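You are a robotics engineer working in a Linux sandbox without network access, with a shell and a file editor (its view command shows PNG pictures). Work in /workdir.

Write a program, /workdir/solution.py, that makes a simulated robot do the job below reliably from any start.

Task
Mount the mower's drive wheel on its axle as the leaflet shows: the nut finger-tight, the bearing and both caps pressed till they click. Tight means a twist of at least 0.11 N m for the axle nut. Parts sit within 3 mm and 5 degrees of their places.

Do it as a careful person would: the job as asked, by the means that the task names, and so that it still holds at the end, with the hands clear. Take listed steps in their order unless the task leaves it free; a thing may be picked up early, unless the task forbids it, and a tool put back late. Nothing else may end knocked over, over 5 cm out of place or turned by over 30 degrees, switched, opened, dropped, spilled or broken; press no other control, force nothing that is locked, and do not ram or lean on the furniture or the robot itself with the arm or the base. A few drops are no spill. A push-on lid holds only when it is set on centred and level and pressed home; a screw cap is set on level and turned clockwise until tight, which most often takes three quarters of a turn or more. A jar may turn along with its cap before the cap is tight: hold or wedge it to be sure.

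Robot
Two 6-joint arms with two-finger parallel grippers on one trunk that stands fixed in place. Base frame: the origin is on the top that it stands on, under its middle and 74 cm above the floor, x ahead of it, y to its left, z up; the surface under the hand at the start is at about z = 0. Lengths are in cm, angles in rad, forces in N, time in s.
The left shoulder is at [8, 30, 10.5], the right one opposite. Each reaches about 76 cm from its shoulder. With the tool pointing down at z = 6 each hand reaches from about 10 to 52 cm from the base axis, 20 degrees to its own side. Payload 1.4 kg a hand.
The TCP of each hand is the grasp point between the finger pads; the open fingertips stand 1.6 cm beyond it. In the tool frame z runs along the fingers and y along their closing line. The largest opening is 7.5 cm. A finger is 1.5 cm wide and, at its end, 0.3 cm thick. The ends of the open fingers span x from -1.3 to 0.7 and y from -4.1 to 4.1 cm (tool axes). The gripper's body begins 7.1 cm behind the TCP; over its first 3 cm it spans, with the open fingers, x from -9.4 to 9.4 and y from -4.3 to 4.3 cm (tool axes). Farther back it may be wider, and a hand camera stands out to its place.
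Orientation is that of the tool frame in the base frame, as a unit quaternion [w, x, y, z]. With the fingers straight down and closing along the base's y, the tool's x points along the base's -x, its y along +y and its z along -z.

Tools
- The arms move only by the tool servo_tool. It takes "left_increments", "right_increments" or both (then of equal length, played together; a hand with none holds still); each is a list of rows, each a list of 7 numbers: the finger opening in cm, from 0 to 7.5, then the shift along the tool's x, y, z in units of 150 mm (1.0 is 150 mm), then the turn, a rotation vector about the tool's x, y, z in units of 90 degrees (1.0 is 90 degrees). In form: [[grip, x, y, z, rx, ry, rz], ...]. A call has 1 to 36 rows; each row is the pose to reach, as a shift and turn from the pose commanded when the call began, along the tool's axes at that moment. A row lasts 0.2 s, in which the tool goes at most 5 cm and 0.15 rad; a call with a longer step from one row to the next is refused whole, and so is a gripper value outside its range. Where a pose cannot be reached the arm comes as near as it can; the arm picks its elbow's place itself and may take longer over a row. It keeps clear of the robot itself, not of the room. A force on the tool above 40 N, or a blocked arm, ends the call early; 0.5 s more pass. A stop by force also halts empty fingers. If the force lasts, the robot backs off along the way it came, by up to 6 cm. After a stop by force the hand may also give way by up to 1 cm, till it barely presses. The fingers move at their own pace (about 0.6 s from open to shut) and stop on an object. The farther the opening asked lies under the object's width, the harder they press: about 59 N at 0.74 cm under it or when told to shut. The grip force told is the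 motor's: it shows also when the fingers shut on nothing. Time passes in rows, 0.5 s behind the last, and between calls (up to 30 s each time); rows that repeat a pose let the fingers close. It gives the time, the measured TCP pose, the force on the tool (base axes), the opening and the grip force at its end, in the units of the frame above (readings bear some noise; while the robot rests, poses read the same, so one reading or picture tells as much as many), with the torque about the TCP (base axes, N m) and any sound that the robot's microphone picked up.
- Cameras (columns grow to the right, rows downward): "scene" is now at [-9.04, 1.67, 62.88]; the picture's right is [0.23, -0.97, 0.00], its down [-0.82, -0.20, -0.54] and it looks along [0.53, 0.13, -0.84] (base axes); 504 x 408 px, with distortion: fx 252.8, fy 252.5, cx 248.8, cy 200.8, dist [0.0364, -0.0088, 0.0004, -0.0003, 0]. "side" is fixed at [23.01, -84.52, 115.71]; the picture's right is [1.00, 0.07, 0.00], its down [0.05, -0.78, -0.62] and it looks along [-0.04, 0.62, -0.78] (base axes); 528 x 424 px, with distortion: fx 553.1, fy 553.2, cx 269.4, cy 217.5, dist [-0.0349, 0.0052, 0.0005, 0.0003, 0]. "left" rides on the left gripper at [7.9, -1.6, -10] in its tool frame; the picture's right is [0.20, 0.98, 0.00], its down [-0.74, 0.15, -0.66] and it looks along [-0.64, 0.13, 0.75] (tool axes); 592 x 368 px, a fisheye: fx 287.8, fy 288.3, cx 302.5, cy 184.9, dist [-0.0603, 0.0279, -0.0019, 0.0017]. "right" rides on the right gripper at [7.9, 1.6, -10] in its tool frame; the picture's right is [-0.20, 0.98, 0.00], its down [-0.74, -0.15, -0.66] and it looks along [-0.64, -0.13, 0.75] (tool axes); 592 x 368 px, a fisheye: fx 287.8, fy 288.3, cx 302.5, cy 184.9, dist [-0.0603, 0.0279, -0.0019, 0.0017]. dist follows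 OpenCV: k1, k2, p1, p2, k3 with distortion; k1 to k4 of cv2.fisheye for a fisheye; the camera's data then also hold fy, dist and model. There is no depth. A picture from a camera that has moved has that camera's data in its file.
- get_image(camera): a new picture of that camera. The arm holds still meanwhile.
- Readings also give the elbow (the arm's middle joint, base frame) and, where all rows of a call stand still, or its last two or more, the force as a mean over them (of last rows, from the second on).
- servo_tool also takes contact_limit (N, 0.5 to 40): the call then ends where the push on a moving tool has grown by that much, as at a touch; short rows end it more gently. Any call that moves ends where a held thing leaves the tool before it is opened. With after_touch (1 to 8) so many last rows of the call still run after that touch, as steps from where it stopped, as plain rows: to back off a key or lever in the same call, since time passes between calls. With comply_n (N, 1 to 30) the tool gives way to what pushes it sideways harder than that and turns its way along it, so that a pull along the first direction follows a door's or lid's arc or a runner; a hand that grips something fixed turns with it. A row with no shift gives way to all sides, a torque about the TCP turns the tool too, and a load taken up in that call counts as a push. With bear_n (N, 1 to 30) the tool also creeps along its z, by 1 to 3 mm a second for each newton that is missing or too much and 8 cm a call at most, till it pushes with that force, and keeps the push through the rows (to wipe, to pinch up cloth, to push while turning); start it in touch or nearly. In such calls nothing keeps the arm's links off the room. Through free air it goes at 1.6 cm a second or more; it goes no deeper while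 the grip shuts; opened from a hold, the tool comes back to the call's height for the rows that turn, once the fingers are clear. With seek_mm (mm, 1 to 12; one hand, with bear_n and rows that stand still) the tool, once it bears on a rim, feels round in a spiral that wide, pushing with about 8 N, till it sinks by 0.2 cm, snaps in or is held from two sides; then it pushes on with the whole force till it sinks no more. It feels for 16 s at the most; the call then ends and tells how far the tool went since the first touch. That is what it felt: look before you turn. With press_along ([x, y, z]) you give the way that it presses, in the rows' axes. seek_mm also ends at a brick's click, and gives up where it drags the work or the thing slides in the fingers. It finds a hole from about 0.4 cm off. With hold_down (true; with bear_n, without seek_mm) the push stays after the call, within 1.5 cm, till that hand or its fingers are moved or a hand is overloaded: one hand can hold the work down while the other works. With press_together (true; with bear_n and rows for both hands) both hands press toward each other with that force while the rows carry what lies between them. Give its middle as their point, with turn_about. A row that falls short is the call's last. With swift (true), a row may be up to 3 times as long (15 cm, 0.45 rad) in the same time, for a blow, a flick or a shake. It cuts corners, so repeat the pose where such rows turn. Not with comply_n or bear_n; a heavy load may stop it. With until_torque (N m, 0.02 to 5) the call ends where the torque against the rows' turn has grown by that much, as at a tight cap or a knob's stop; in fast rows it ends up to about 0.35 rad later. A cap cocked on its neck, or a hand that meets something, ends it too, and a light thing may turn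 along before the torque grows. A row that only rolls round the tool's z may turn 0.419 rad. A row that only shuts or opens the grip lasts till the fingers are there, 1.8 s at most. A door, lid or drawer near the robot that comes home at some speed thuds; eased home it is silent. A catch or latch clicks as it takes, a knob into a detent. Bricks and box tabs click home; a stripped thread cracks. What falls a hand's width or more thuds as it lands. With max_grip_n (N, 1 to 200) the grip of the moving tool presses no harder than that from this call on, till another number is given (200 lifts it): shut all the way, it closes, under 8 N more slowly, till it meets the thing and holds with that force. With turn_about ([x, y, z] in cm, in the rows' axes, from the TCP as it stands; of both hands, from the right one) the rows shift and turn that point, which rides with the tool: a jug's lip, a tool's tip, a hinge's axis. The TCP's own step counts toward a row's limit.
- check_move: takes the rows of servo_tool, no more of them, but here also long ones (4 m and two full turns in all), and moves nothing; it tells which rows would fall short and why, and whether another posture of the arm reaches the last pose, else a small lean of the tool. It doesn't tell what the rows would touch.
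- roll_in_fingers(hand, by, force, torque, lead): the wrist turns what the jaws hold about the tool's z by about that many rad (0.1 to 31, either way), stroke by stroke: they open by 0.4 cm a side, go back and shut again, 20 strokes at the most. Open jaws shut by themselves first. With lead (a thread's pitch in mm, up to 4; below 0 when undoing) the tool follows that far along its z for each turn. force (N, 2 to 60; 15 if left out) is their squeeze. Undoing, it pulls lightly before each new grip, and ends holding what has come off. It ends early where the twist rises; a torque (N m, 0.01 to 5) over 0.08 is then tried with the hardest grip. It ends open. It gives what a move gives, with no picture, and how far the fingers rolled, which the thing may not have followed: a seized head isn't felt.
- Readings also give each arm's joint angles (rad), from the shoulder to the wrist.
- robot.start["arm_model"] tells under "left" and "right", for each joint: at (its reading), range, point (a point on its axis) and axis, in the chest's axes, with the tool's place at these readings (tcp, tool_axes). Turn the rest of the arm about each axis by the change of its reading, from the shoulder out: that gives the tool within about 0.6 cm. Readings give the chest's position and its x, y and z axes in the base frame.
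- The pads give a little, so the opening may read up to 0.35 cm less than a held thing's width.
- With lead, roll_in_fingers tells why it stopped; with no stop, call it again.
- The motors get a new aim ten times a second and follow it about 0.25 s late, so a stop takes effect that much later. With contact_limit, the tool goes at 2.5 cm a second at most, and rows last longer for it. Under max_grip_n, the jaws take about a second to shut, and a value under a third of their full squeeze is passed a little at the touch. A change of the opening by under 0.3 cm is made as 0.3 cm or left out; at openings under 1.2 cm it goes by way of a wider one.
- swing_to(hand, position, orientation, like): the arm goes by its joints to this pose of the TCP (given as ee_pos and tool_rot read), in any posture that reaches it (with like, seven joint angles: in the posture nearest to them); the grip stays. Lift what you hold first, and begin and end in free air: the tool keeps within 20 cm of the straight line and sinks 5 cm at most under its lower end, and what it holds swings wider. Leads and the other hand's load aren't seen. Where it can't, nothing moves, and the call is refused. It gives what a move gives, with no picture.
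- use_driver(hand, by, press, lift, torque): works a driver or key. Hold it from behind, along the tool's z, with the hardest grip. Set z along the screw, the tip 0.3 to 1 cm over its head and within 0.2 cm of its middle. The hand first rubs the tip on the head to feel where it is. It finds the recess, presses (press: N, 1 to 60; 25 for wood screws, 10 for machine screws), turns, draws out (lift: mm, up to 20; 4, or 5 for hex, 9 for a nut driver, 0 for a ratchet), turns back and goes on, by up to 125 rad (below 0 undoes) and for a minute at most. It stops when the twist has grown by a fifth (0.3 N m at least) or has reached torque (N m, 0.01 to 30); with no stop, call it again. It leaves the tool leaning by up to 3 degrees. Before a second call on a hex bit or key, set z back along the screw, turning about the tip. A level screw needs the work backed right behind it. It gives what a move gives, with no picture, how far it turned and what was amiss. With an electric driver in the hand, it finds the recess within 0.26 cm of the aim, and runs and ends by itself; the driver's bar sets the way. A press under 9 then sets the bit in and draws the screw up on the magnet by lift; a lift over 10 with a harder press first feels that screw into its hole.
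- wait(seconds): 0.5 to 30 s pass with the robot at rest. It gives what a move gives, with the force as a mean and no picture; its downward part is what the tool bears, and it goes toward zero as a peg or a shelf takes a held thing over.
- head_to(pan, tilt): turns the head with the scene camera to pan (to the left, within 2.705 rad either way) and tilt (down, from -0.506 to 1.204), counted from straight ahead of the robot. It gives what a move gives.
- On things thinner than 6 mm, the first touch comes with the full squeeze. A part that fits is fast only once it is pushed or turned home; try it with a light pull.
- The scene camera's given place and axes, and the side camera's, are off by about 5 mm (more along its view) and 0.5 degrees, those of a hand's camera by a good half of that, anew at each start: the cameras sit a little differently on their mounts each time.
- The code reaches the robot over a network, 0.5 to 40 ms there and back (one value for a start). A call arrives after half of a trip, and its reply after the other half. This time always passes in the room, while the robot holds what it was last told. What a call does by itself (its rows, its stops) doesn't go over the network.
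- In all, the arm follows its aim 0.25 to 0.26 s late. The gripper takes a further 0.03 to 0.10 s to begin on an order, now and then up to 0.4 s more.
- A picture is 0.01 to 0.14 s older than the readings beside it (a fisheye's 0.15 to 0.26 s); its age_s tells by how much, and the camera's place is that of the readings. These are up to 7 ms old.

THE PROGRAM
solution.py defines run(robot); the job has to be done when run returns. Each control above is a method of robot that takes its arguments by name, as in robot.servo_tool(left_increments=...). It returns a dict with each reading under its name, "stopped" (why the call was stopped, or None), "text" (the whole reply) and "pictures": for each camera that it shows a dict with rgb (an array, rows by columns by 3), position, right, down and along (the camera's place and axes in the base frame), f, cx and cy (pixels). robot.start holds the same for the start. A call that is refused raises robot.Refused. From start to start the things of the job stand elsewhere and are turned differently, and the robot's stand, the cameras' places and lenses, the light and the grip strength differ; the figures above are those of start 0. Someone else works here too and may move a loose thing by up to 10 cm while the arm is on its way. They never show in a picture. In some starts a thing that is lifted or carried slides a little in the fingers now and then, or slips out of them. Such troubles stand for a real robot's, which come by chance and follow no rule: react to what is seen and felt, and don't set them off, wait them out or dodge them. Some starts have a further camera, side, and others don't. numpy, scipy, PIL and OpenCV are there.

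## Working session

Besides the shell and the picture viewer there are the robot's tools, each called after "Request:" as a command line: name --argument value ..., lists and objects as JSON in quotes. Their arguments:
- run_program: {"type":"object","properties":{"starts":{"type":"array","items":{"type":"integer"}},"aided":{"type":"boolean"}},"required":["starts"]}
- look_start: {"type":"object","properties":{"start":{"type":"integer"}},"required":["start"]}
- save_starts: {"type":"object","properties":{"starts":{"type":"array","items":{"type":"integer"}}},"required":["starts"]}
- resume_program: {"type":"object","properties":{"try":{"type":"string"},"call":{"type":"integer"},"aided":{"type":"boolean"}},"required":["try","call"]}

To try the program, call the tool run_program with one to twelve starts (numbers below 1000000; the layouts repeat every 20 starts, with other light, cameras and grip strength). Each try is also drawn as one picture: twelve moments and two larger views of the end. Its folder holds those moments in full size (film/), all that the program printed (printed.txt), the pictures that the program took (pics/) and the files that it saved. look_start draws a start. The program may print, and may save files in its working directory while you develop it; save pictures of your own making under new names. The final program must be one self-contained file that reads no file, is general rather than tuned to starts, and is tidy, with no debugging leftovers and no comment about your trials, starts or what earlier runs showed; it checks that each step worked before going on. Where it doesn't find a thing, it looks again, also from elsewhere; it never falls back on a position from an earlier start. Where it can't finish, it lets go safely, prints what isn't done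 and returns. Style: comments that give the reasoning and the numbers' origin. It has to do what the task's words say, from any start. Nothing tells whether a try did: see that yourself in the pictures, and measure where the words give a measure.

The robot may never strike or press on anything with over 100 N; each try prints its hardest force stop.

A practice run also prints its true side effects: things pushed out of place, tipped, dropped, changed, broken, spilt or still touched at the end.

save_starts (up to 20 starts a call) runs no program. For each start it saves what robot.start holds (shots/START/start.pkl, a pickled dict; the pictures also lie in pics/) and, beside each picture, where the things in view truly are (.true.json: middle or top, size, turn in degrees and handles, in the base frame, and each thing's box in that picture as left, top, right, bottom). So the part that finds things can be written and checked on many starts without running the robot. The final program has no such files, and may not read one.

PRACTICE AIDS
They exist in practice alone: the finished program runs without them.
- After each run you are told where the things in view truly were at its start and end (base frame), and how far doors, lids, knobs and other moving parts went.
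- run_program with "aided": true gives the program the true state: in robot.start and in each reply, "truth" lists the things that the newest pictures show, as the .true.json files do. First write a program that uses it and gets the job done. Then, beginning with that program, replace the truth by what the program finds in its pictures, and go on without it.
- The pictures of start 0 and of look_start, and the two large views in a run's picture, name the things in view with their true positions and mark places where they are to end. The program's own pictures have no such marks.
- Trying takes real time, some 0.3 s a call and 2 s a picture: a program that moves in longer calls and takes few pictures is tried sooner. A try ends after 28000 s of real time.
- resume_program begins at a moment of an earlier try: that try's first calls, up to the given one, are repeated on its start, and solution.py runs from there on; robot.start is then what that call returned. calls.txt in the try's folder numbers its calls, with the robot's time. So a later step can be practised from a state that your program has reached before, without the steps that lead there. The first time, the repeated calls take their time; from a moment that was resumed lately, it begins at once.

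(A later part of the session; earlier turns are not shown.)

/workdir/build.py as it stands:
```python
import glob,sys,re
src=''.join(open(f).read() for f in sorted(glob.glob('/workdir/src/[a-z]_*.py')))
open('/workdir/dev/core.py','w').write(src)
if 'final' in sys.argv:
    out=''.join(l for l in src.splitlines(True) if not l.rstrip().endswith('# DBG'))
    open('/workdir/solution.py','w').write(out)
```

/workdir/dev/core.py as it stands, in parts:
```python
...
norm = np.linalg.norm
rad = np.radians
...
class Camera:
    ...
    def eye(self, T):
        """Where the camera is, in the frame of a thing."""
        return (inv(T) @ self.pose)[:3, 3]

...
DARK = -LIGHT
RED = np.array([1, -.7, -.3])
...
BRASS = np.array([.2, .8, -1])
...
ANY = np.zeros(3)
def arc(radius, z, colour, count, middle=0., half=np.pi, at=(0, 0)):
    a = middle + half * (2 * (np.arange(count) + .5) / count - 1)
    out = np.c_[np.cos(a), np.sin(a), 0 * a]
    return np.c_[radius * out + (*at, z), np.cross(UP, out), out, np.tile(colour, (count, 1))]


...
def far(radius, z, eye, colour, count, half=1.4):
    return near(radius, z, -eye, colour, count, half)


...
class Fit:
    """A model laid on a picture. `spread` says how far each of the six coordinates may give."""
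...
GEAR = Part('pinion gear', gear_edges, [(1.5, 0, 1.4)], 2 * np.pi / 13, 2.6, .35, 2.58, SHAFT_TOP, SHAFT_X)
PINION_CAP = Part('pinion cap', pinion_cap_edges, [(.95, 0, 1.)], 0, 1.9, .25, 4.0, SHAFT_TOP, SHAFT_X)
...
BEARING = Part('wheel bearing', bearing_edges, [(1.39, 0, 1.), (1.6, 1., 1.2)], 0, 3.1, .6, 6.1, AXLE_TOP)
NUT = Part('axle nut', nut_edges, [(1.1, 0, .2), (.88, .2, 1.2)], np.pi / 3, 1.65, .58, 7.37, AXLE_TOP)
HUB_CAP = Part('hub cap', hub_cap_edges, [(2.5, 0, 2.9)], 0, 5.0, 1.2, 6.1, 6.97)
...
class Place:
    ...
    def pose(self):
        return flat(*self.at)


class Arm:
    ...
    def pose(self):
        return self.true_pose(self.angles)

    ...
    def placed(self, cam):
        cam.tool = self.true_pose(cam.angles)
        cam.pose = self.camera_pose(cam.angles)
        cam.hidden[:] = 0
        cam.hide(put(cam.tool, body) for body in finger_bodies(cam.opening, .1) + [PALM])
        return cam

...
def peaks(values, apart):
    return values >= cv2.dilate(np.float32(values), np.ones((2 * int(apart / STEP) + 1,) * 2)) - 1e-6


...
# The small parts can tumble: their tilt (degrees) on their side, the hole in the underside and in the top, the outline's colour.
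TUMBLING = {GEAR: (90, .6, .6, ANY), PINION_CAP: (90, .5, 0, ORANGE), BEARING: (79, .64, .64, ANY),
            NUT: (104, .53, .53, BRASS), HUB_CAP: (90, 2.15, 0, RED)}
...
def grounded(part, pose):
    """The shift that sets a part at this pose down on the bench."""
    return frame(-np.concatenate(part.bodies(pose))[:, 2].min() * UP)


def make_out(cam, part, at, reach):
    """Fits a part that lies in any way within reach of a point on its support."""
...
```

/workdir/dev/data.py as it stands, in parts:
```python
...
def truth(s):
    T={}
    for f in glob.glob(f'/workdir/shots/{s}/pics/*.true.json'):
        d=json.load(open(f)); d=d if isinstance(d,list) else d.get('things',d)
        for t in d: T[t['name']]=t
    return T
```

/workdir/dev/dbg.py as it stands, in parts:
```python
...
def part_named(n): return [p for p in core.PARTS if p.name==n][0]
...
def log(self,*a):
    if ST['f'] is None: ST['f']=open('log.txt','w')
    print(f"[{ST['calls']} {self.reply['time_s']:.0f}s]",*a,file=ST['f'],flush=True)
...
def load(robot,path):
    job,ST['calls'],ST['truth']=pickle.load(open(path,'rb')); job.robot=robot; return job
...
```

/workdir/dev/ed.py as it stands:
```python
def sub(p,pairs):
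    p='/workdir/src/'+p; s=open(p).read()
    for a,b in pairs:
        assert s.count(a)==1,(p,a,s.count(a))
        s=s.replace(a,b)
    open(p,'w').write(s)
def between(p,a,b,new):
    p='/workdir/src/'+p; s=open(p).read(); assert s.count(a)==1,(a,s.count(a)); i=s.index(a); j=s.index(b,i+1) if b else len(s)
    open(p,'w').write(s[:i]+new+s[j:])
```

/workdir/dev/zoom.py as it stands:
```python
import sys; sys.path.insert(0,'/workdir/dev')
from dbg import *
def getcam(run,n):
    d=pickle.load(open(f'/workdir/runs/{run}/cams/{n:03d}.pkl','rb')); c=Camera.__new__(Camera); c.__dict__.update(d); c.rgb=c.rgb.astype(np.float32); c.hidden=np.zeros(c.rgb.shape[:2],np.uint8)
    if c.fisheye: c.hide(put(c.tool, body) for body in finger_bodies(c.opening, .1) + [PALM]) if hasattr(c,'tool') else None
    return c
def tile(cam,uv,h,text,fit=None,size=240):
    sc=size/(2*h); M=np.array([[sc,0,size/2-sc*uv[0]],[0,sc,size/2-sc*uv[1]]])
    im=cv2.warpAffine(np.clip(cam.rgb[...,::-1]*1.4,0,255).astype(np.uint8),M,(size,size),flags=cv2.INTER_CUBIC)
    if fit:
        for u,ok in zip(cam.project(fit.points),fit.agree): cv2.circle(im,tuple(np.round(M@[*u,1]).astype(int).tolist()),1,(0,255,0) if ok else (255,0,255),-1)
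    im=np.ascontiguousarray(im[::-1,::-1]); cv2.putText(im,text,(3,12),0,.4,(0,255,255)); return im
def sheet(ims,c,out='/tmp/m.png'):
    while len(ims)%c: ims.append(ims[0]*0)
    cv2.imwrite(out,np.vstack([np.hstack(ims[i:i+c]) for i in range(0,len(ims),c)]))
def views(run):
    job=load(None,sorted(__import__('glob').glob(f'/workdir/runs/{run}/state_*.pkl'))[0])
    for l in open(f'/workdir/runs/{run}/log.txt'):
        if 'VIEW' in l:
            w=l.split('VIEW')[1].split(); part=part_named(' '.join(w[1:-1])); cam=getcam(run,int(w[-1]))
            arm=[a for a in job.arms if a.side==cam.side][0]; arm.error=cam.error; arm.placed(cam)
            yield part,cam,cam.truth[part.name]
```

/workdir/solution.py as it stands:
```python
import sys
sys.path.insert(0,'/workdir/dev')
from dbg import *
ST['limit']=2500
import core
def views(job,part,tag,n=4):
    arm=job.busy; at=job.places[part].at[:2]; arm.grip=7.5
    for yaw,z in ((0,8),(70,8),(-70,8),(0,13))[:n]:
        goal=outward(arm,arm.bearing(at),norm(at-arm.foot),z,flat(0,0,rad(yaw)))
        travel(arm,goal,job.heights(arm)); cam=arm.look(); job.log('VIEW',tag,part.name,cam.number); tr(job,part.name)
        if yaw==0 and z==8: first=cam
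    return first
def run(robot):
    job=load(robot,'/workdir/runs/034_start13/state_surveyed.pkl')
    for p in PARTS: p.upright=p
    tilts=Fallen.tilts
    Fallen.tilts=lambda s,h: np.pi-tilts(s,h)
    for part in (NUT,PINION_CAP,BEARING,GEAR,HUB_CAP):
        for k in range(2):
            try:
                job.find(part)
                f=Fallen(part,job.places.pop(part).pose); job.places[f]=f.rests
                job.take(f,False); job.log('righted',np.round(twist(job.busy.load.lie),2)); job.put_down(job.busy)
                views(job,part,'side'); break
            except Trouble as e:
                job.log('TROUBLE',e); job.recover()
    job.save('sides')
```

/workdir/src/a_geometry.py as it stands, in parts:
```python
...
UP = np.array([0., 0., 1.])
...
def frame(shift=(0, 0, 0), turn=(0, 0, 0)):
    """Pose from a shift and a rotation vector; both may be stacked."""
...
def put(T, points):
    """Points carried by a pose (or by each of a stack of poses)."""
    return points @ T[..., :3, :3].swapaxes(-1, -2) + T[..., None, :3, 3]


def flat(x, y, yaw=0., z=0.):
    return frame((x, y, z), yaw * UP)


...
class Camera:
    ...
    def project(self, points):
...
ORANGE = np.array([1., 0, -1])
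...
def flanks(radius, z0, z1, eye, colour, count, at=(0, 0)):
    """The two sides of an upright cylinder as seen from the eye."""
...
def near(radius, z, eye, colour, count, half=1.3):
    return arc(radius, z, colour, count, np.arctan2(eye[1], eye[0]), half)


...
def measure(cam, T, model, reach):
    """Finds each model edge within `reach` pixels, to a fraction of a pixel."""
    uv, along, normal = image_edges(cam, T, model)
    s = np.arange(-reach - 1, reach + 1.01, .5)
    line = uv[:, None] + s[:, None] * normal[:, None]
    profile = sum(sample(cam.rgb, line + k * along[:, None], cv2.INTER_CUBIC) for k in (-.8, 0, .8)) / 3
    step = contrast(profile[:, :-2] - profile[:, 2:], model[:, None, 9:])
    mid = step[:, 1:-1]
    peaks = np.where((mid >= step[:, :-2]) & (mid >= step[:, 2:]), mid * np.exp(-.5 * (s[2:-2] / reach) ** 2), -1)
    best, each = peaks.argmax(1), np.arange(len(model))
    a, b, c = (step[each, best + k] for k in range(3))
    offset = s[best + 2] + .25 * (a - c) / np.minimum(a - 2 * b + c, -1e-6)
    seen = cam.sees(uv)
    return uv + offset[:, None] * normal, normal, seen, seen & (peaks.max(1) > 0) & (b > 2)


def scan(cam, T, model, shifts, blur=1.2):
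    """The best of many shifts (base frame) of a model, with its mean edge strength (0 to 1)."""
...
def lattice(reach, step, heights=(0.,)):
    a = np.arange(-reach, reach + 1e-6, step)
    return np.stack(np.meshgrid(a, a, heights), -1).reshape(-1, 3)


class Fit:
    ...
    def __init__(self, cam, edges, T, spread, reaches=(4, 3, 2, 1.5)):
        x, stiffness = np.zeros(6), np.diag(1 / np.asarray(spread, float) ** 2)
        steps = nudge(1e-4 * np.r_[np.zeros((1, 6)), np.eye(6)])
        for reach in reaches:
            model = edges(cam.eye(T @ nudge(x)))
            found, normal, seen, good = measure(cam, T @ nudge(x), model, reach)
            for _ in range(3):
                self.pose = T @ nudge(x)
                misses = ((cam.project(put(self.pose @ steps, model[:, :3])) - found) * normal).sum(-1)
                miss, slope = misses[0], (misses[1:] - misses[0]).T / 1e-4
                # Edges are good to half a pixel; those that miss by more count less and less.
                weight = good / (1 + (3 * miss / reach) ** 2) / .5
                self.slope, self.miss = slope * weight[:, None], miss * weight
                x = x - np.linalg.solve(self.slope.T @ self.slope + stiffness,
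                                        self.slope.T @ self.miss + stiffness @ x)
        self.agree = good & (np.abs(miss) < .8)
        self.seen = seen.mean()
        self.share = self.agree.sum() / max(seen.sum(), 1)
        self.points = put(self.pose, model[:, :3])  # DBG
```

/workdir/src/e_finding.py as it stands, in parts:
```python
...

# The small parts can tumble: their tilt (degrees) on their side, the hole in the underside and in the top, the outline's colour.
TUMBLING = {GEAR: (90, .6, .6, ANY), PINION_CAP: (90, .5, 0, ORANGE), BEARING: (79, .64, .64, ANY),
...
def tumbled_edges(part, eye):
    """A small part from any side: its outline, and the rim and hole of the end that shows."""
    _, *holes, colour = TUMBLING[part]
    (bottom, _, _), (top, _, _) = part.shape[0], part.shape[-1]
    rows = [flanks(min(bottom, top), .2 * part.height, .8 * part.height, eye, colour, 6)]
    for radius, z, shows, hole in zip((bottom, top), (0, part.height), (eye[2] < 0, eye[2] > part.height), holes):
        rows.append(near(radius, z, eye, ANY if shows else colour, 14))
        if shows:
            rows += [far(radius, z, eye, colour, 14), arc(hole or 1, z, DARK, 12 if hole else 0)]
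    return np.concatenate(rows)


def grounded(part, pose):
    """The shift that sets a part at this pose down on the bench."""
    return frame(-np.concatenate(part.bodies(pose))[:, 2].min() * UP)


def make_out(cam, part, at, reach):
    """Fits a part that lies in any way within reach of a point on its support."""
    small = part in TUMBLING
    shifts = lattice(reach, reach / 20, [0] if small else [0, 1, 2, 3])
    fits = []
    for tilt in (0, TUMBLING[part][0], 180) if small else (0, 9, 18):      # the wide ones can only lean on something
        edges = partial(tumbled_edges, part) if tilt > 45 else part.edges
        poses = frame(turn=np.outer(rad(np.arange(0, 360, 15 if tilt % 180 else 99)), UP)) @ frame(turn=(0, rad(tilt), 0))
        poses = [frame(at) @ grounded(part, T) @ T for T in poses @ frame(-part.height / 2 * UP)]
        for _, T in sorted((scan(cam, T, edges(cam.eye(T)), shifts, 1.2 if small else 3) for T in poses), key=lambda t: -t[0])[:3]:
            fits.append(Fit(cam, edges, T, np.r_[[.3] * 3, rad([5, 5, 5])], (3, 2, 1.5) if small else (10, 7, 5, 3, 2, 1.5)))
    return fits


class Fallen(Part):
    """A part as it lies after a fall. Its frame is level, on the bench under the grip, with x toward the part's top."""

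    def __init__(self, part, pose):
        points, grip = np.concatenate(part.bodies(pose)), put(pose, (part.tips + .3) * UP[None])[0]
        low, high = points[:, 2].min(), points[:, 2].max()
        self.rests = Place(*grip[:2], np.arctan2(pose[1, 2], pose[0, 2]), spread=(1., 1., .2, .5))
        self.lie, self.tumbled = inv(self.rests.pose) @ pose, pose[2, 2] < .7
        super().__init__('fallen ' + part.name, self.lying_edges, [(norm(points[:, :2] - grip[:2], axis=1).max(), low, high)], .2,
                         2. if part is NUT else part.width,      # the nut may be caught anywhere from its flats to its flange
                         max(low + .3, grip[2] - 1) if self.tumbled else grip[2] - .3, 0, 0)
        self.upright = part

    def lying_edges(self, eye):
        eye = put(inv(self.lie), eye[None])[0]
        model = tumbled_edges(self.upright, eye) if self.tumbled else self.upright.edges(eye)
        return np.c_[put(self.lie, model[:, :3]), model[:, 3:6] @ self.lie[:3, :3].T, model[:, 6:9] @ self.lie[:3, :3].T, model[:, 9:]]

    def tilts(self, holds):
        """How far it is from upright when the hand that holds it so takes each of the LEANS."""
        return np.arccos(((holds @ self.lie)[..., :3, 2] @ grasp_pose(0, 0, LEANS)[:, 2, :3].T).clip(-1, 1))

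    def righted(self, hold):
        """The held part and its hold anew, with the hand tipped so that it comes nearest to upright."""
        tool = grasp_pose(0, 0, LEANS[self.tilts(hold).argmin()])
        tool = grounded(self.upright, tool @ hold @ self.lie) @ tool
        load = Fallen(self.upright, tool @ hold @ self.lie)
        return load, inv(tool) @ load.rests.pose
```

View /tmp/m.png

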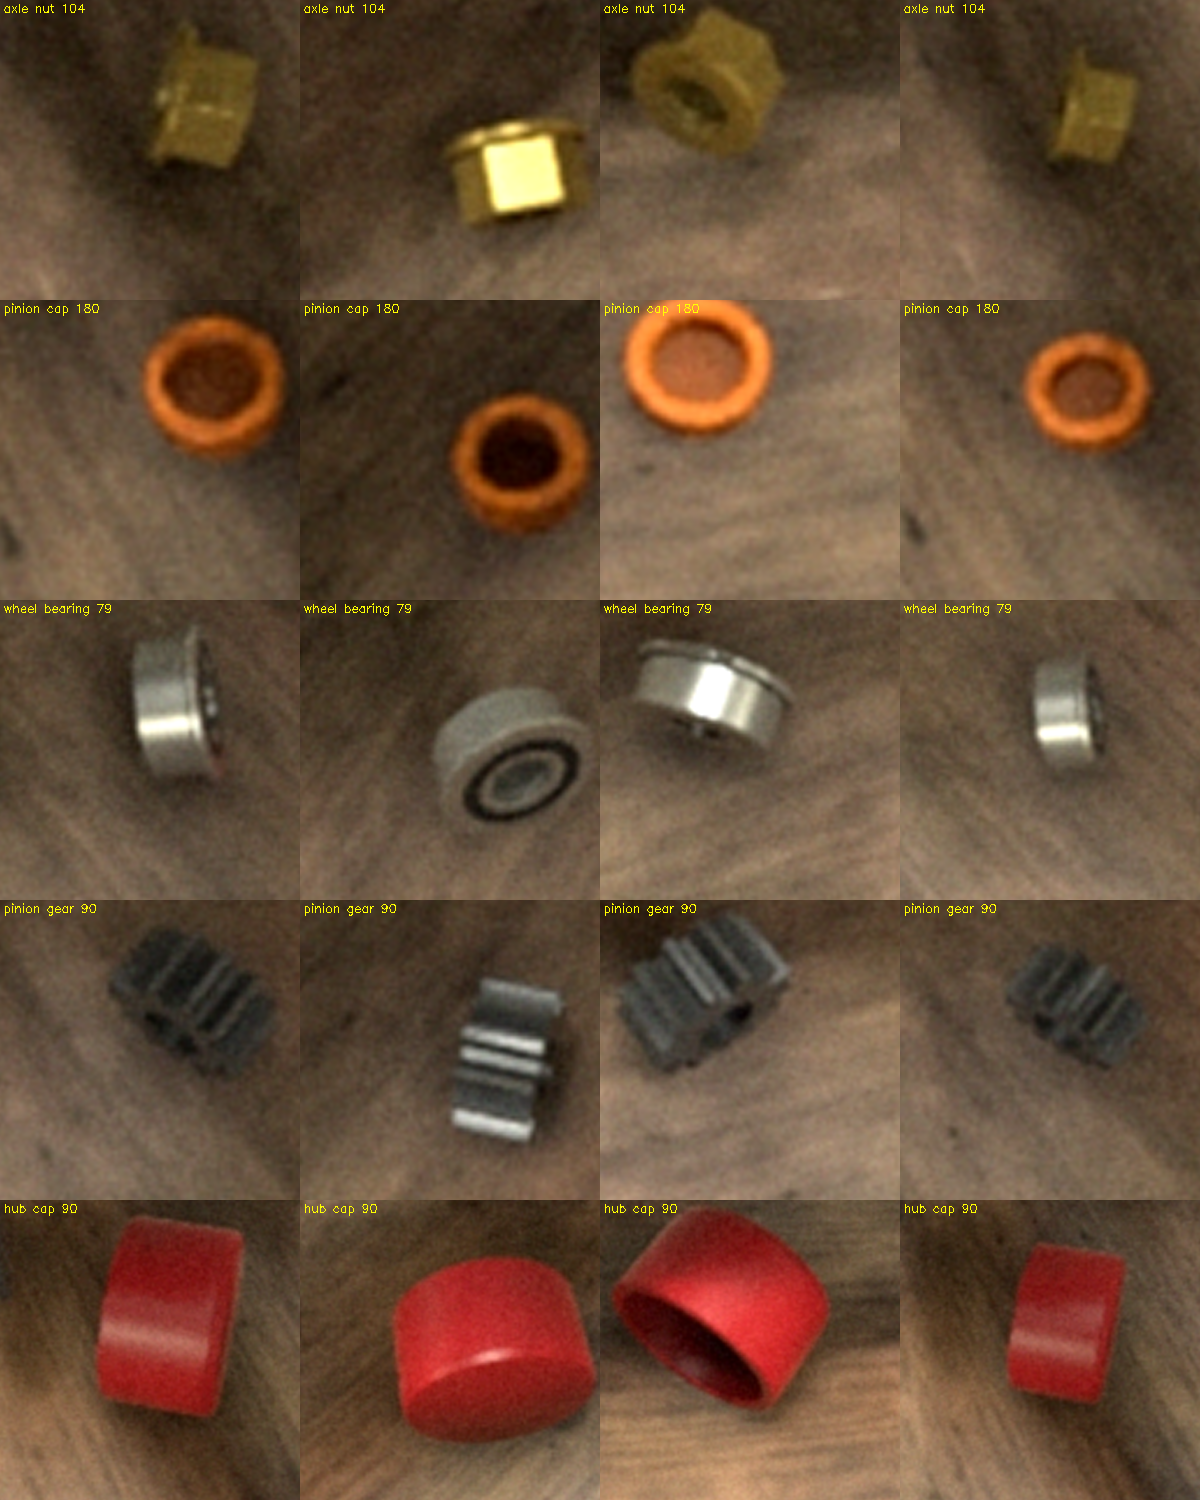

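```bash
cd /workdir && cat > dev/t_pose.py <<'E'
import sys; sys.path.insert(0,'/workdir/dev')
from zoom import *
def upright_views():
    for run in ('034_start13','034_start18','034_start16'):
        job=load(None,f'/workdir/runs/{run}/state_surveyed.pkl'); seen=set()
        for l in open(f'/workdir/runs/{run}/log.txt'):
            if '  fit ' in l and 'held' not in l and 'seat' not in l:
                name=l.split(' pic ')[1].split(':')[0].split(' ',1)
                if name[1] in [p.name for p in TUMBLING] and name[1] not in seen and float(l.split('share ')[1][:4])>.6:
                    seen.add(name[1]); cam=getcam(run,int(name[0])); arm=[a for a in job.arms if a.side==cam.side][0]; arm.error=cam.error; arm.placed(cam)
                    yield part_named(name[1]),cam,cam.truth[name[1]]
import itertools
src=itertools.chain(*[views(r) if r!='up' else upright_views() for r in sys.argv[1:]])
ims=[]
for part,cam,t in src:
    t0=time.time(); c=np.array(t['centre']); z0=t.get('support',0)
    fits=make_out(cam,part,np.r_[c[:2]+(.7,.2),z0],2.)
    tilt=lambda f:np.degrees(np.arccos(f.pose[2,2].clip(-1,1)))
    sc=lambda f:f.merit
    f=max(fits,key=sc)
    print(part.name,t['tilt'],'->',round(tilt(f)),'dir',round(np.degrees(np.arctan2(f.pose[1,2],f.pose[0,2]))),'low',round(-grounded(part,f.pose)[2,3],2),' | '.join(f"{tilt(g):.0f}/{np.degrees(np.arctan2(g.pose[1,2],g.pose[0,2])):.0f} {g.share:.2f} {g.merit:.2f}" for g in sorted(fits,key=sc)[::-1][:6]),f'{time.time()-t0:.1f}s')
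    ims.append(tile(cam,cam.project(put(f.pose,part.height/2*UP[None])[0]),20*(part.radius+.6)/1.2,f"{part.name} {t['tilt']} {tilt(f):.0f}",f,size=300))
sheet(ims,4 if len(ims)<=20 else 6)
E
cat > /tmp/e.py <<'E'
import sys; sys.path.insert(0,'/workdir/dev')
from ed import *
sub('a_geometry.py',[("        self.share = self.agree.sum() / max(seen.sum(), 1)\n","        self.share = self.agree.sum() / max(seen.sum(), 1)\n        self.merit = (self.agree * np.tanh(strength / 8) - .3 * seen).sum()        # to compare different models\n"),
("found, normal, seen, good = measure(","found, normal, seen, good, strength = measure("),
("seen & (peaks.max(1) > 0) & (b > 2)\n","seen & (peaks.max(1) > 0) & (b > 2), b\n")])
sub('e_finding.py',[("PINION_CAP: (90, .5, 0, ORANGE)","PINION_CAP: (90, .62, 0, ORANGE)")])
E
python3 /tmp/e.py; grep -n "measure(" src/*.py dev/*.py | grep -v core.py | head -4; python3 build.py; python3 dev/t_pose.py 035_start13
```

```text
src/a_geometry.py:208:def measure(cam, T, model, reach):
src/a_geometry.py:248:            found, normal, seen, good, strength = measure(cam, T @ nudge(x), model, reach)
dev/edge.py:17:def measure(cam,M,rng,R=np.eye(3),t=np.zeros(3),mask=None,thr=3):
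dev/edge.py:57:        Rx=rv(x[3:])@R; M=model(Rx.T@(cam.p-t-x[:3])); E,N,ok,_=measure(cam,M,rng,Rx,t+x[:3],mask)
axle nut 104 -> 102 dir -29 low -0.24 102/-29 0.62 8.19 | 104/-40 0.62 7.41 | 2/155 0.56 1.43 | 178/35 0.50 0.31 | 3/-64 0.50 -0.30 | 177/102 0.48 -0.78 1.2s
axle nut 104 -> 104 dir -34 low -0.08 104/-34 0.70 17.48 | 105/-41 0.56 9.20 | 5/-139 0.46 3.32 | 3/-63 0.46 1.97 | 109/20 0.44 0.74 | 174/-9 0.48 0.68 1.1s
axle nut 104 -> 102 dir -42 low -0.1 102/-42 0.71 14.60 | 106/-36 0.68 11.51 | 1/-26 0.67 5.87 | 178/1 0.56 4.64 | 178/-8 0.55 4.57 | 178/17 0.55 3.96 1.0s
axle nut 104 -> 102 dir -42 low -0.23 102/-42 0.77 16.71 | 102/-37 0.67 10.97 | 8/-73 0.65 3.83 | 2/9 0.56 2.57 | 3/134 0.58 2.04 | 178/155 0.52 -0.16 1.0s
pinion cap 180 -> 171 dir 71 low -0.73 171/71 0.86 36.20 | 171/71 0.85 35.33 | 171/72 0.83 34.47 | 4/-113 0.92 23.13 | 4/-111 0.92 23.13 | 5/-110 0.92 23.13 0.9s
pinion cap 180 -> 176 dir 141 low -0.48 176/141 0.86 35.86 | 175/139 0.85 34.98 | 176/134 0.83 34.01 | 1/161 0.92 22.39 | 1/117 0.92 22.37 | 1/120 0.92 22.36 0.9s
pinion cap 180 -> 178 dir -46 low -0.3 178/-46 0.74 28.90 | 178/-46 0.71 26.94 | 178/-45 0.70 25.94 | 12/144 0.84 20.58 | 12/145 0.84 20.58 | 12/145 0.82 19.58 0.9s
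pinion cap 180 -> 176 dir 113 low -0.25 176/113 0.79 31.80 | 175/113 0.77 30.92 | 175/112 0.77 30.89 | 7/-93 0.87 21.48 | 7/-94 0.87 21.48 | 8/-93 0.87 21.48 0.9s
wheel bearing 79 -> 80 dir -32 low -0.31 80/-32 0.62 11.84 | 80/-43 0.56 7.60 | 178/-96 0.61 5.11 | 178/-74 0.58 4.22 | 177/-84 0.58 4.19 | 3/15 0.50 2.47 1.1s
wheel bearing 79 -> 176 dir 35 low 0.18 176/35 0.68 16.55 | 180/31 0.59 10.18 | 80/166 0.58 8.08 | 81/150 0.56 7.40 | 179/-2 0.50 6.92 | 5/-13 0.48 5.62 1.1s
wheel bearing 79 -> 77 dir -40 low -0.17 77/-40 0.80 24.24 | 77/44 0.70 7.36 | 79/147 0.56 6.02 | 174/-23 0.62 5.77 | 2/-44 0.48 0.95 | 180/-131 0.50 -0.37 1.1s
wheel bearing 79 -> 83 dir -42 low -0.03 83/-42 0.53 8.46 | 178/-81 0.68 8.14 | 79/-32 0.52 7.21 | 178/-81 0.67 7.15 | 178/-69 0.64 6.23 | 81/149 0.53 3.90 1.1s
pinion gear 90 -> 88 dir 15 low -0.27 88/15 0.67 8.68 | 92/-165 0.65 8.62 | 177/-137 0.64 6.42 | 9/-59 0.62 3.01 | 92/32 0.61 2.32 | 5/80 0.59 2.02 1.1s
pinion gear 90 -> 90 dir 19 low -0.21 90/19 0.71 14.14 | 90/-161 0.71 14.02 | 6/99 0.67 7.64 | 88/-73 0.58 4.93 | 175/-52 0.56 3.44 | 178/-133 0.58 2.77 1.1s
pinion gear 90 -> 91 dir -162 low -0.27 91/-162 0.73 17.25 | 89/18 0.71 16.34 | 177/-160 0.62 8.52 | 178/-156 0.59 7.71 | 177/-144 0.59 7.52 | 89/-149 0.58 6.54 1.1s
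pinion gear 90 -> 91 dir -76 low -0.11 91/-76 0.68 10.96 | 88/17 0.74 10.62 | 92/-163 0.74 10.61 | 175/-36 0.59 3.24 | 175/-29 0.56 2.29 | 176/41 0.56 1.85 1.0s
hub cap 90 -> 90 dir -41 low -0.19 90/-41 0.70 16.66 | 94/-32 0.55 7.08 | 87/147 0.55 6.85 | 177/59 0.45 -2.44 | 5/11 0.36 -3.00 | 6/13 0.34 -4.04 1.0s
hub cap 90 -> 89 dir -44 low -0.29 89/-44 0.52 8.01 | 92/135 0.50 7.15 | 89/-31 0.52 4.45 | 3/46 0.39 1.54 | 3/47 0.39 1.54 | 3/47 0.39 1.52 1.0s
hub cap 90 -> 90 dir 139 low -0.22 90/139 0.76 21.01 | 90/-42 0.61 15.92 | 89/149 0.48 4.82 | 179/-69 0.41 -2.93 | 179/-90 0.39 -3.32 | 2/84 0.34 -3.58 0.9s
hub cap 90 -> 91 dir -40 low -0.3 91/-40 0.81 22.79 | 97/-33 0.65 11.74 | 84/147 0.55 8.35 | 175/-132 0.39 -4.31 | 175/-150 0.33 -5.75 | 179/115 0.33 -6.29 0.9s
```

View /tmp/m.png

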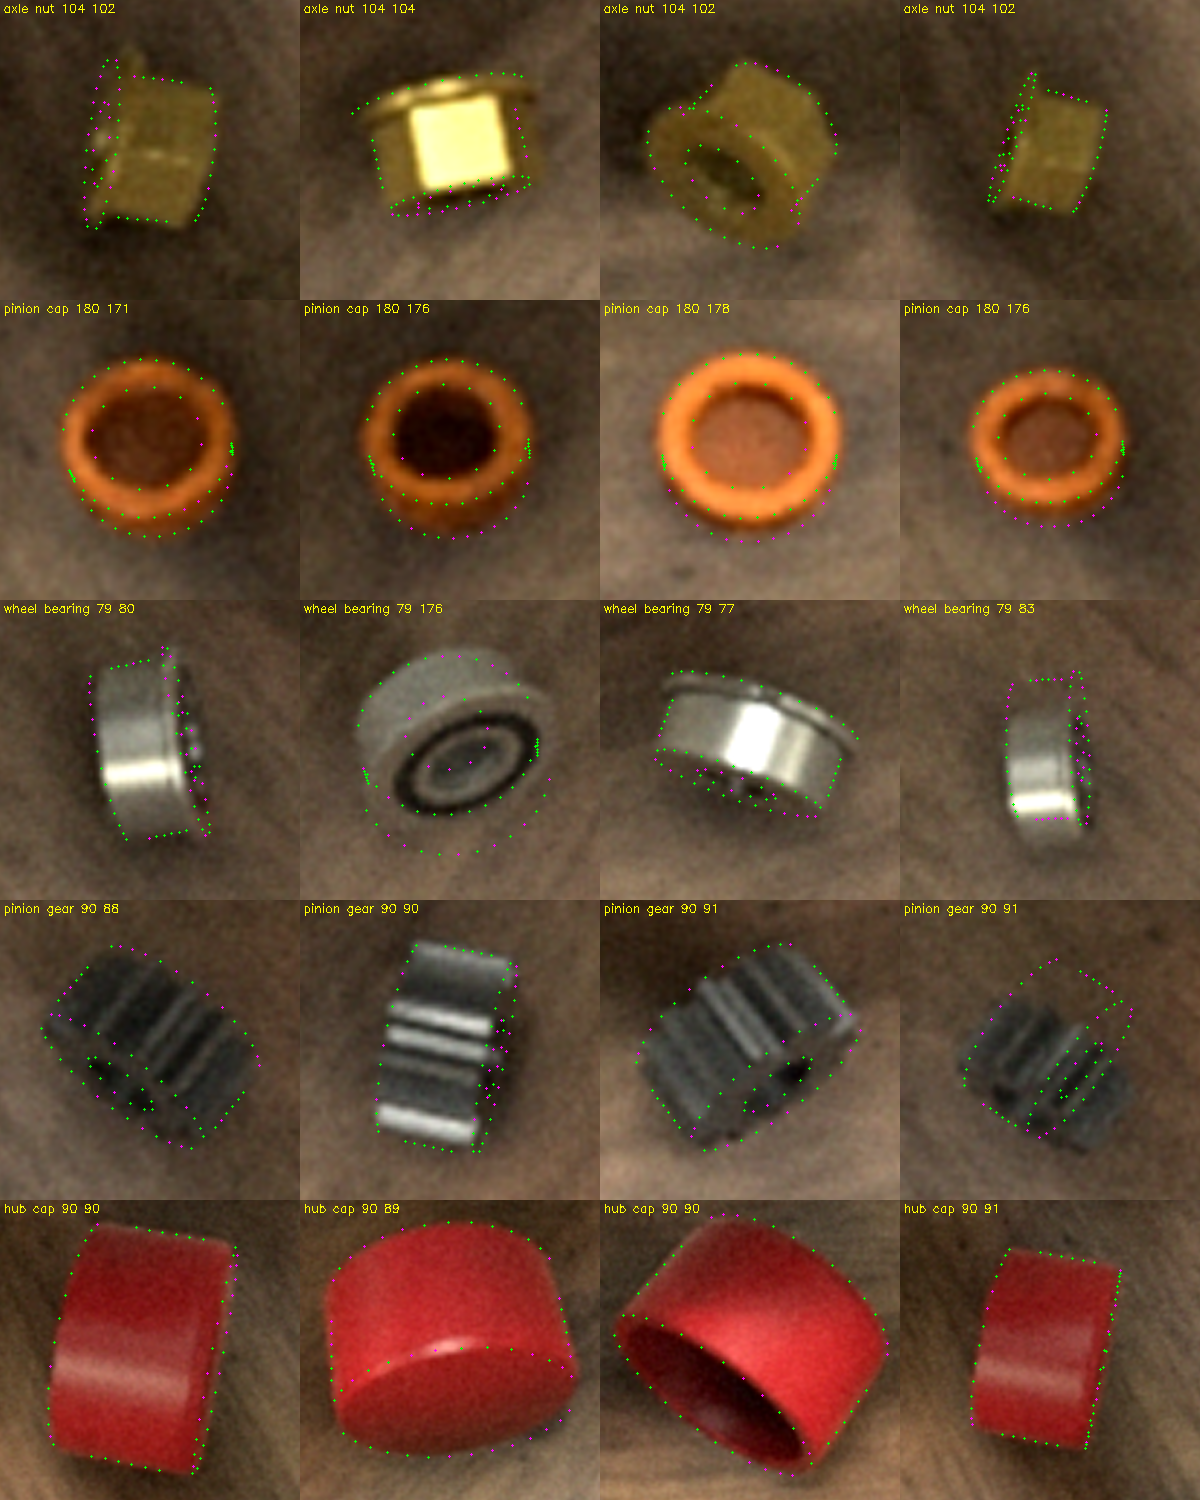

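```bash
cd /workdir && cat > /tmp/e.py <<'E'
import sys; sys.path.insert(0,'/workdir/dev')
from ed import *
between('e_finding.py',"# The small parts can tumble","LEANS =","""# The small parts can tumble. For each: its tilt on its side (degrees), the colour of its outline, and
# its two ends as radius, height and radius of the dark middle.
TUMBLING = {GEAR: (90, ANY, (1.42, 0, .6), (1.42, 1.4, .6)), PINION_CAP: (90, ORANGE, (.92, 0, .64), (.92, .87, 0)),
            BEARING: (79, ANY, (1.39, 0, 1.19), (1.6, 1.17, 1.19)), NUT: (104, BRASS, (1.1, 0, .53), (.88, 1.17, .53)),
            HUB_CAP: (90, RED, (2.48, 0, 2.25), (2.48, 2.72, 0))}
""")
between('e_finding.py',"    _, *holes, colour = TUMBLING[part]","def grounded","""    _, colour, *ends = TUMBLING[part]
    rows = [flanks(min(ends)[0], .2 * part.height, .75 * part.height, eye, colour, 6)]
    for (radius, z, hole), way in zip(ends, (-1, 1)):
        shows = way * (eye[2] - z) / norm(eye)
        rows.append(near(radius, z, eye, ANY if shows > .1 else colour, 14))
        if shows > .1:
            rows.append(far(radius, z, eye, colour, 14))
        if shows > .2 and hole:
            rows.append(arc(hole, z, DARK, 14))
    return np.concatenate(rows)


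""")
between('e_finding.py',"def make_out(","class Fallen","""def make_out(cams, part, at, reach):
    \"\"\"Tries every way for a part to lie near a point on its support; gives the fits of the way that the pictures bear out best.\"\"\"
    small = part in TUMBLING
    shifts, blur = lattice(reach, reach / 20, [0] if small else [0, 1, 2, 3]), 1.2 if small else 3
    ways = []
    for tilt in (0, TUMBLING[part][0], 180) if small else (0, 9, 18):      # the wide ones can only lean on something
        edges = partial(tumbled_edges, part) if tilt > 45 else part.edges
        for yaw in np.arange(0, 360, (15 if small else 45) if tilt % 180 else 100):
            T = flat(0, 0, rad(yaw)) @ frame(turn=(0, rad(tilt), 0)) @ frame(-part.height / 2 * UP)
            T = frame(at) @ grounded(part, T) @ T
            ways.append([Fit(cam, edges, scan(cam, T, edges(cam.eye(T)), shifts, blur)[1], np.r_[[.2] * 3, rad([5, 5, 5])],
                             np.array([4, 3, 2, 1.5, 1.5]) * [blur, blur, 1, 1, 1]) for cam in cams])
    return ways


""")
E
python3 /tmp/e.py; python3 build.py; cat > dev/t_pose.py <<'E'
import sys; sys.path.insert(0,'/workdir/dev')
from zoom import *
def upright_views():
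    for run in ('034_start13','034_start18','034_start16','034_start10'):
        job=load(None,f'/workdir/runs/{run}/state_surveyed.pkl'); seen={}
        for l in open(f'/workdir/runs/{run}/log.txt'):
            if '  fit ' in l and 'held' not in l and 'seat' not in l:
                name=l.split(' pic ')[1].split(':')[0].split(' ',1)
                if name[1] in [p.name for p in TUMBLING] and seen.get(name[1],0)<2 and float(l.split('share ')[1][:4])>.6:
                    seen[name[1]]=seen.get(name[1],0)+1; cam=getcam(run,int(name[0])); arm=[a for a in job.arms if a.side==cam.side][0]; arm.error=cam.error; arm.placed(cam)
                    yield part_named(name[1]),cam,cam.truth[name[1]]
import itertools
src=itertools.chain(*[views(r) if r!='up' else upright_views() for r in sys.argv[1:]])
ims=[]
tilt=lambda f:np.degrees(np.arccos(f.pose[2,2].clip(-1,1))); dr=lambda f:np.degrees(np.arctan2(f.pose[1,2],f.pose[0,2]))
for part,group in itertools.groupby(src,key=lambda v:v[0]):
    group=list(group); cams=[g[1] for g in group]; t=group[0][2]
    t0=time.time(); c=np.array(t['centre']); z0=t.get('support',0)
    ways=make_out(cams,part,np.r_[c[:2]+(.7,.2),z0],2.)
    print(part.name,t['tilt'],f'{time.time()-t0:.1f}s')
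    for sel in list(itertools.combinations(range(min(len(cams),3)),2))+([(0,1,2)] if len(cams)>2 else []):
        sc=lambda w:sum(w[i].merit for i in sel); r=sorted(ways,key=sc)[::-1]; b=r[0][sel[0]]
        rival=next(w for w in r if w[sel[0]].pose[:3,2]@b.pose[:3,2]<.8)
        print('   ',sel,' | '.join(f"{tilt(w[sel[0]]):.0f}/{dr(w[sel[0]]):.0f} {sc(w):.0f}" for w in (r[0],rival)),[round(r[0][i].share,2) for i in sel],[round(-grounded(part,r[0][i].pose)[2,3],2) for i in sel])
    for cam,f in zip(cams,r[0]): ims.append(tile(cam,cam.project(put(f.pose,part.height/2*UP[None])[0]),20*(part.radius+.6)/1.2,f"{part.name} {t['tilt']} {tilt(f):.0f} {f.share:.2f}",f,size=300 if 'up' not in sys.argv else 160))
sheet(ims,4 if len(ims)<=20 else 8)
E
python3 dev/t_pose.py up; python3 dev/t_pose.py 035_start13
```

```text
pinion gear 0 3.3s
    (0, 1) 1/-114 99 | 176/-140 43 [np.float64(1.0), np.float64(0.95)] [np.float64(-0.02), np.float64(-0.05)]
pinion cap 0 2.3s
    (0, 1) 177/102 38 | 1/-139 34 [np.float64(0.78), np.float64(0.78)] [np.float64(0.06), np.float64(0.06)]
wheel bearing 0 3.0s
    (0, 1) 0/-124 132 | 175/-9 27 [np.float64(0.95), np.float64(0.94)] [np.float64(-0.15), np.float64(-0.06)]
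axle nut 0 2.4s
    (0, 1) 1/-171 58 | 170/-159 23 [np.float64(0.98), np.float64(0.96)] [np.float64(-0.11), np.float64(-0.05)]
hub cap 0 2.1s
    (0, 1) 1/71 81 | 179/-161 63 [np.float64(0.95), np.float64(0.98)] [np.float64(-0.19), np.float64(-0.02)]
axle nut 0 2.2s
    (0, 1) 0/-8 47 | 164/146 3 [np.float64(0.9), np.float64(0.94)] [np.float64(-0.03), np.float64(-0.14)]
pinion gear 0 2.5s
    (0, 1) 2/70 102 | 179/-118 22 [np.float64(0.99), np.float64(0.99)] [np.float64(-0.09), np.float64(0.0)]
pinion cap 0 2.2s
    (0, 1) 177/83 54 | 3/77 42 [np.float64(0.78), np.float64(0.75)] [np.float64(-0.23), np.float64(-0.22)]
wheel bearing 0 2.7s
    (0, 1) 0/-151 134 | 80/129 17 [np.float64(0.95), np.float64(0.95)] [np.float64(0.01), np.float64(0.08)]
hub cap 0 2.4s
    (0, 1) 1/-177 74 | 179/174 56 [np.float64(0.95), np.float64(0.97)] [np.float64(-0.19), np.float64(-0.08)]
pinion gear 0 2.6s
    (0, 1) 1/10 93 | 179/-48 37 [np.float64(0.96), np.float64(0.94)] [np.float64(-0.13), np.float64(-0.09)]
pinion cap 0 2.3s
    (0, 1) 1/-19 28 | 178/149 22 [np.float64(0.97), np.float64(0.87)] [np.float64(-0.17), np.float64(-0.11)]
wheel bearing 0 2.5s
    (0, 1) 0/65 128 | 173/-152 10 [np.float64(0.95), np.float64(0.93)] [np.float64(0.04), np.float64(0.05)]
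axle nut 0 2.4s
    (0, 1) 2/96 51 | 175/57 13 [np.float64(0.98), np.float64(0.88)] [np.float64(-0.19), np.float64(0.04)]
hub cap 0 2.5s
    (0, 1) 1/-150 56 | 178/97 29 [np.float64(0.97), np.float64(0.95)] [np.float64(-0.17), np.float64(-0.07)]
wheel bearing 0 3.0s
    (0, 1) 0/177 132 | 173/140 20 [np.float64(0.91), np.float64(0.97)] [np.float64(-0.2), np.float64(-0.13)]
pinion gear 0 2.6s
    (0, 1) 1/150 81 | 178/100 30 [np.float64(0.94), np.float64(0.95)] [np.float64(-0.08), np.float64(-0.12)]
pinion cap 0 2.5s
    (0, 1) 176/119 49 | 3/115 48 [np.float64(0.76), np.float64(0.72)] [np.float64(-0.15), np.float64(-0.12)]
axle nut 0 2.6s
    (0, 1) 1/93 58 | 177/121 18 [np.float64(1.0), np.float64(0.98)] [np.float64(-0.05), np.float64(0.15)]
hub cap 0 2.3s
    (0, 1) 0/61 81 | 179/-167 67 [np.float64(1.0), np.float64(0.94)] [np.float64(-0.12), np.float64(-0.1)]
axle nut 104 4.6s
    (0, 1) 103/-39 30 | 4/-173 6 [np.float64(0.89), np.float64(0.7)] [np.float64(-0.1), np.float64(0.06)]
    (0, 2) 103/-39 31 | 109/165 6 [np.float64(0.89), np.float64(0.69)] [np.float64(-0.1), np.float64(-0.12)]
    (1, 2) 103/-34 34 | 173/-18 7 [np.float64(0.8), np.float64(0.75)] [np.float64(0.08), np.float64(-0.19)]
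    (0, 1, 2) 103/-39 45 | 4/-173 8 [np.float64(0.89), np.float64(0.7), np.float64(0.69)] [np.float64(-0.1), np.float64(0.06), np.float64(-0.12)]
pinion cap 180 4.6s
    (0, 1) 173/73 81 | 6/-103 48 [np.float64(0.93), np.float64(0.91)] [np.float64(-0.21), np.float64(-0.07)]
    (0, 2) 173/73 77 | 6/-103 52 [np.float64(0.93), np.float64(0.82)] [np.float64(-0.21), np.float64(0.0)]
    (1, 2) 177/156 76 | 1/-170 50 [np.float64(0.93), np.float64(0.82)] [np.float64(-0.07), np.float64(0.02)]
    (0, 1, 2) 173/73 117 | 6/-103 74 [np.float64(0.93), np.float64(0.91), np.float64(0.82)] [np.float64(-0.21), np.float64(-0.07), np.float64(0.0)]
wheel bearing 79 4.7s
    (0, 1) 80/-38 41 | 175/99 20 [np.float64(0.65), np.float64(0.85)] [np.float64(-0.09), np.float64(-0.01)]
    (0, 2) 80/-38 35 | 83/139 12 [np.float64(0.65), np.float64(0.75)] [np.float64(-0.09), np.float64(-0.03)]
    (1, 2) 80/-40 50 | 79/107 17 [np.float64(0.85), np.float64(0.75)] [np.float64(-0.01), np.float64(-0.03)]
    (0, 1, 2) 80/-38 62 | 83/139 21 [np.float64(0.65), np.float64(0.85), np.float64(0.75)] [np.float64(-0.09), np.float64(-0.01), np.float64(-0.03)]
pinion gear 90 4.9s
    (0, 1) 94/-163 26 | 86/17 24 [np.float64(0.69), np.float64(0.74)] [np.float64(-0.07), np.float64(-0.23)]
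    (0, 2) 94/-163 23 | 86/17 20 [np.float64(0.69), np.float64(0.65)] [np.float64(-0.07), np.float64(-0.19)]
    (1, 2) 90/17 30 | 90/-163 29 [np.float64(0.76), np.float64(0.66)] [np.float64(-0.22), np.float64(-0.15)]
    (0, 1, 2) 94/-163 39 | 86/17 37 [np.float64(0.69), np.float64(0.74), np.float64(0.65)] [np.float64(-0.07), np.float64(-0.23), np.float64(-0.19)]
hub cap 90 4.0s
    (0, 1) 88/-40 35 | 92/140 32 [np.float64(0.62), np.float64(0.83)] [np.float64(-0.07), np.float64(0.05)]
    (0, 2) 92/140 34 | 88/-40 32 [np.float64(0.65), np.float64(0.78)] [np.float64(-0.07), np.float64(0.06)]
    (1, 2) 91/-41 46 | 90/139 42 [np.float64(0.83), np.float64(0.69)] [np.float64(0.05), np.float64(0.05)]
    (0, 1, 2) 88/-40 57 | 92/140 54 [np.float64(0.62), np.float64(0.83), np.float64(0.69)] [np.float64(-0.07), np.float64(0.05), np.float64(0.05)]
```

View /tmp/m.png

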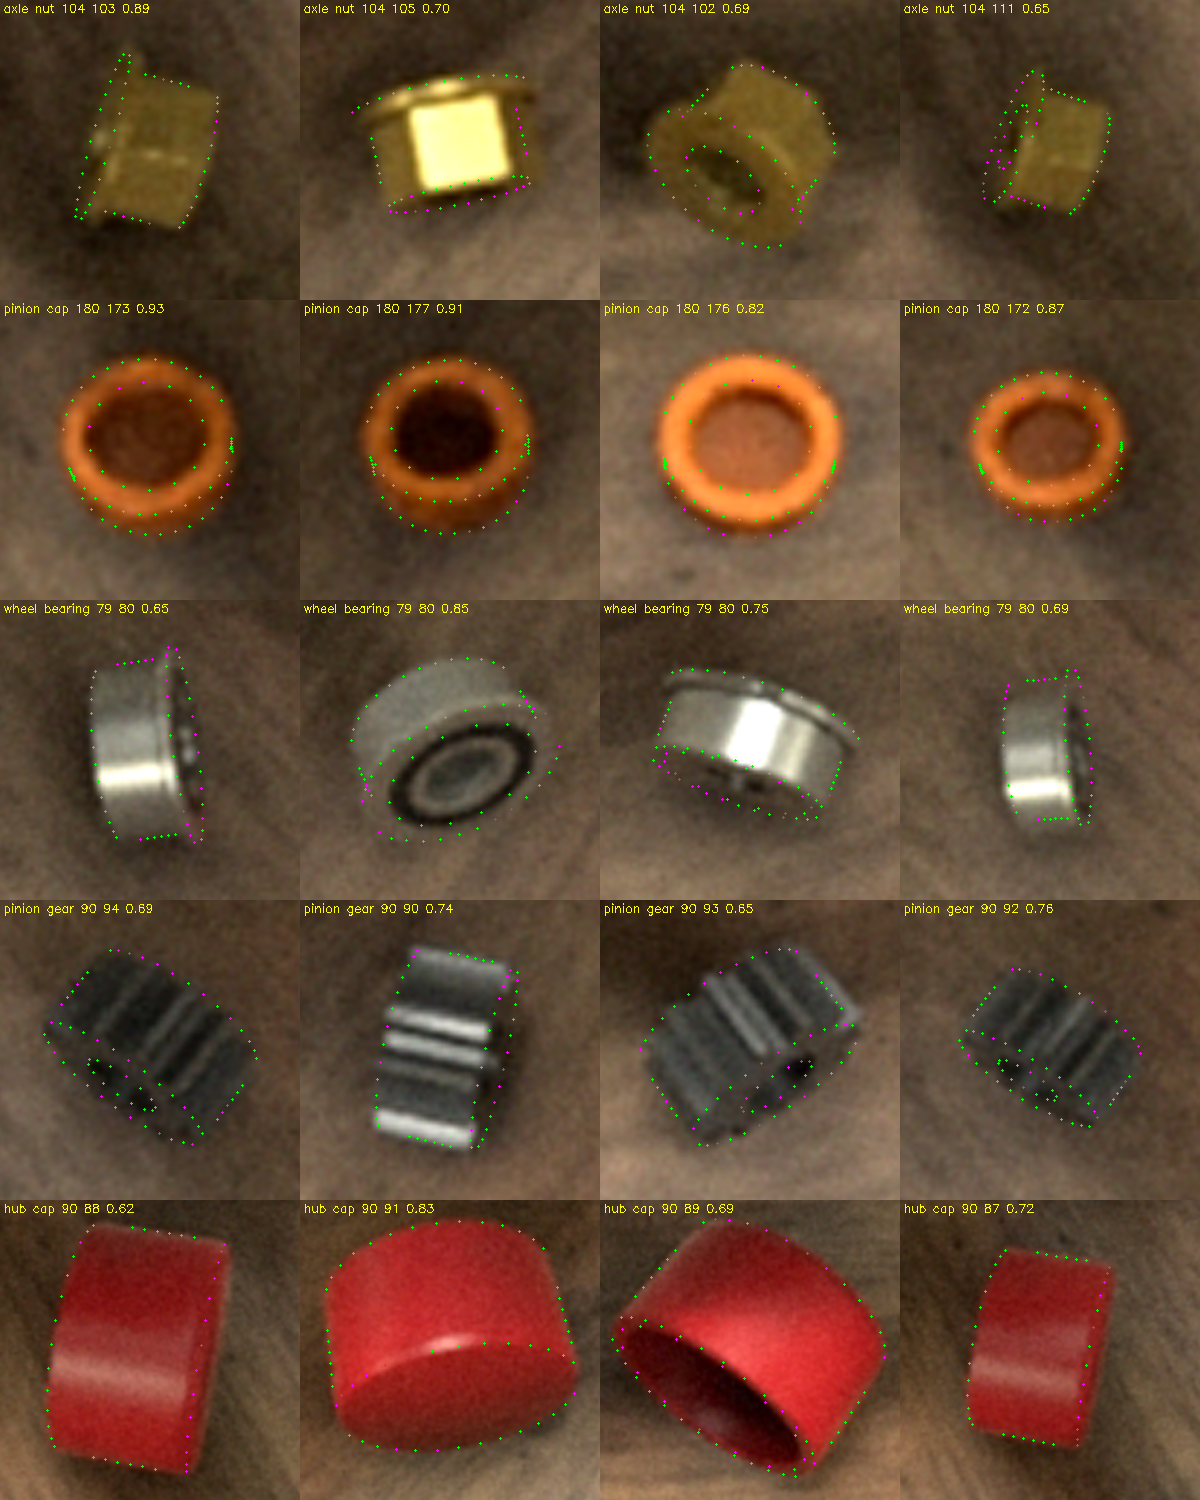

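```bash
cd /workdir && sed -i 's/edges = partial(tumbled_edges, part) if tilt > 45 else part.edges/edges = partial(tumbled_edges, part) if tilt > 45 or part in (PINION_CAP, HUB_CAP) else part.edges/; s/HUB_CAP: (90, RED, (2.48, 0, 2.25)/HUB_CAP: (90, RED, (2.48, 0, 2.33)/' src/e_finding.py && sed -i 's/\[round(r\[0\]\[i\].share,2) for i in sel\],\[round(-grounded(part,r\[0\]\[i\].pose)\[2,3\],2) for i in sel\]/np.round([r[0][i].share for i in sel],2)/' dev/t_pose.py && python3 build.py && python3 dev/t_pose.py up | grep -A1 " cap" | grep -v "^--"; cp /tmp/m.png /tmp/m2.png; python3 dev/t_pose.py 035_start13 | grep -A4 " cap"
```

```text
pinion cap 0 2.5s
    (0, 1) 3/-82 41 | 177/102 38 [0.94 0.78]
hub cap 0 2.3s
    (0, 1) 1/17 68 | 179/-161 61 [0.96 0.96]
pinion cap 0 2.3s
    (0, 1) 2/-100 62 | 177/83 54 [0.96 0.93]
hub cap 0 2.6s
    (0, 1) 1/-11 62 | 179/170 56 [0.96 0.96]
pinion cap 0 2.6s
    (0, 1) 2/-43 27 | 178/149 22 [0.96 0.69]
hub cap 0 2.3s
    (0, 1) 2/-79 35 | 178/112 30 [0.94 0.8 ]
pinion cap 0 2.5s
    (0, 1) 4/-68 57 | 176/119 49 [0.93 0.91]
hub cap 0 2.4s
    (0, 1) 1/10 71 | 179/-167 63 [1.   0.98]
pinion cap 180 5.3s
    (0, 1) 173/73 81 | 7/-109 55 [0.93 0.91]
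    (0, 2) 173/73 77 | 7/-109 63 [0.93 0.82]
    (1, 2) 177/156 76 | 11/109 49 [0.93 0.82]
    (0, 1, 2) 173/73 117 | 7/-109 83 [0.93 0.91 0.82]
--
hub cap 90 4.3s
    (0, 1) 92/140 37 | 88/-40 35 [0.65 0.76]
    (0, 2) 92/140 34 | 88/-40 33 [0.65 0.78]
    (1, 2) 89/140 47 | 91/-41 46 [0.76 0.78]
    (0, 1, 2) 92/140 58 | 88/-40 57 [0.65 0.76 0.78]
```

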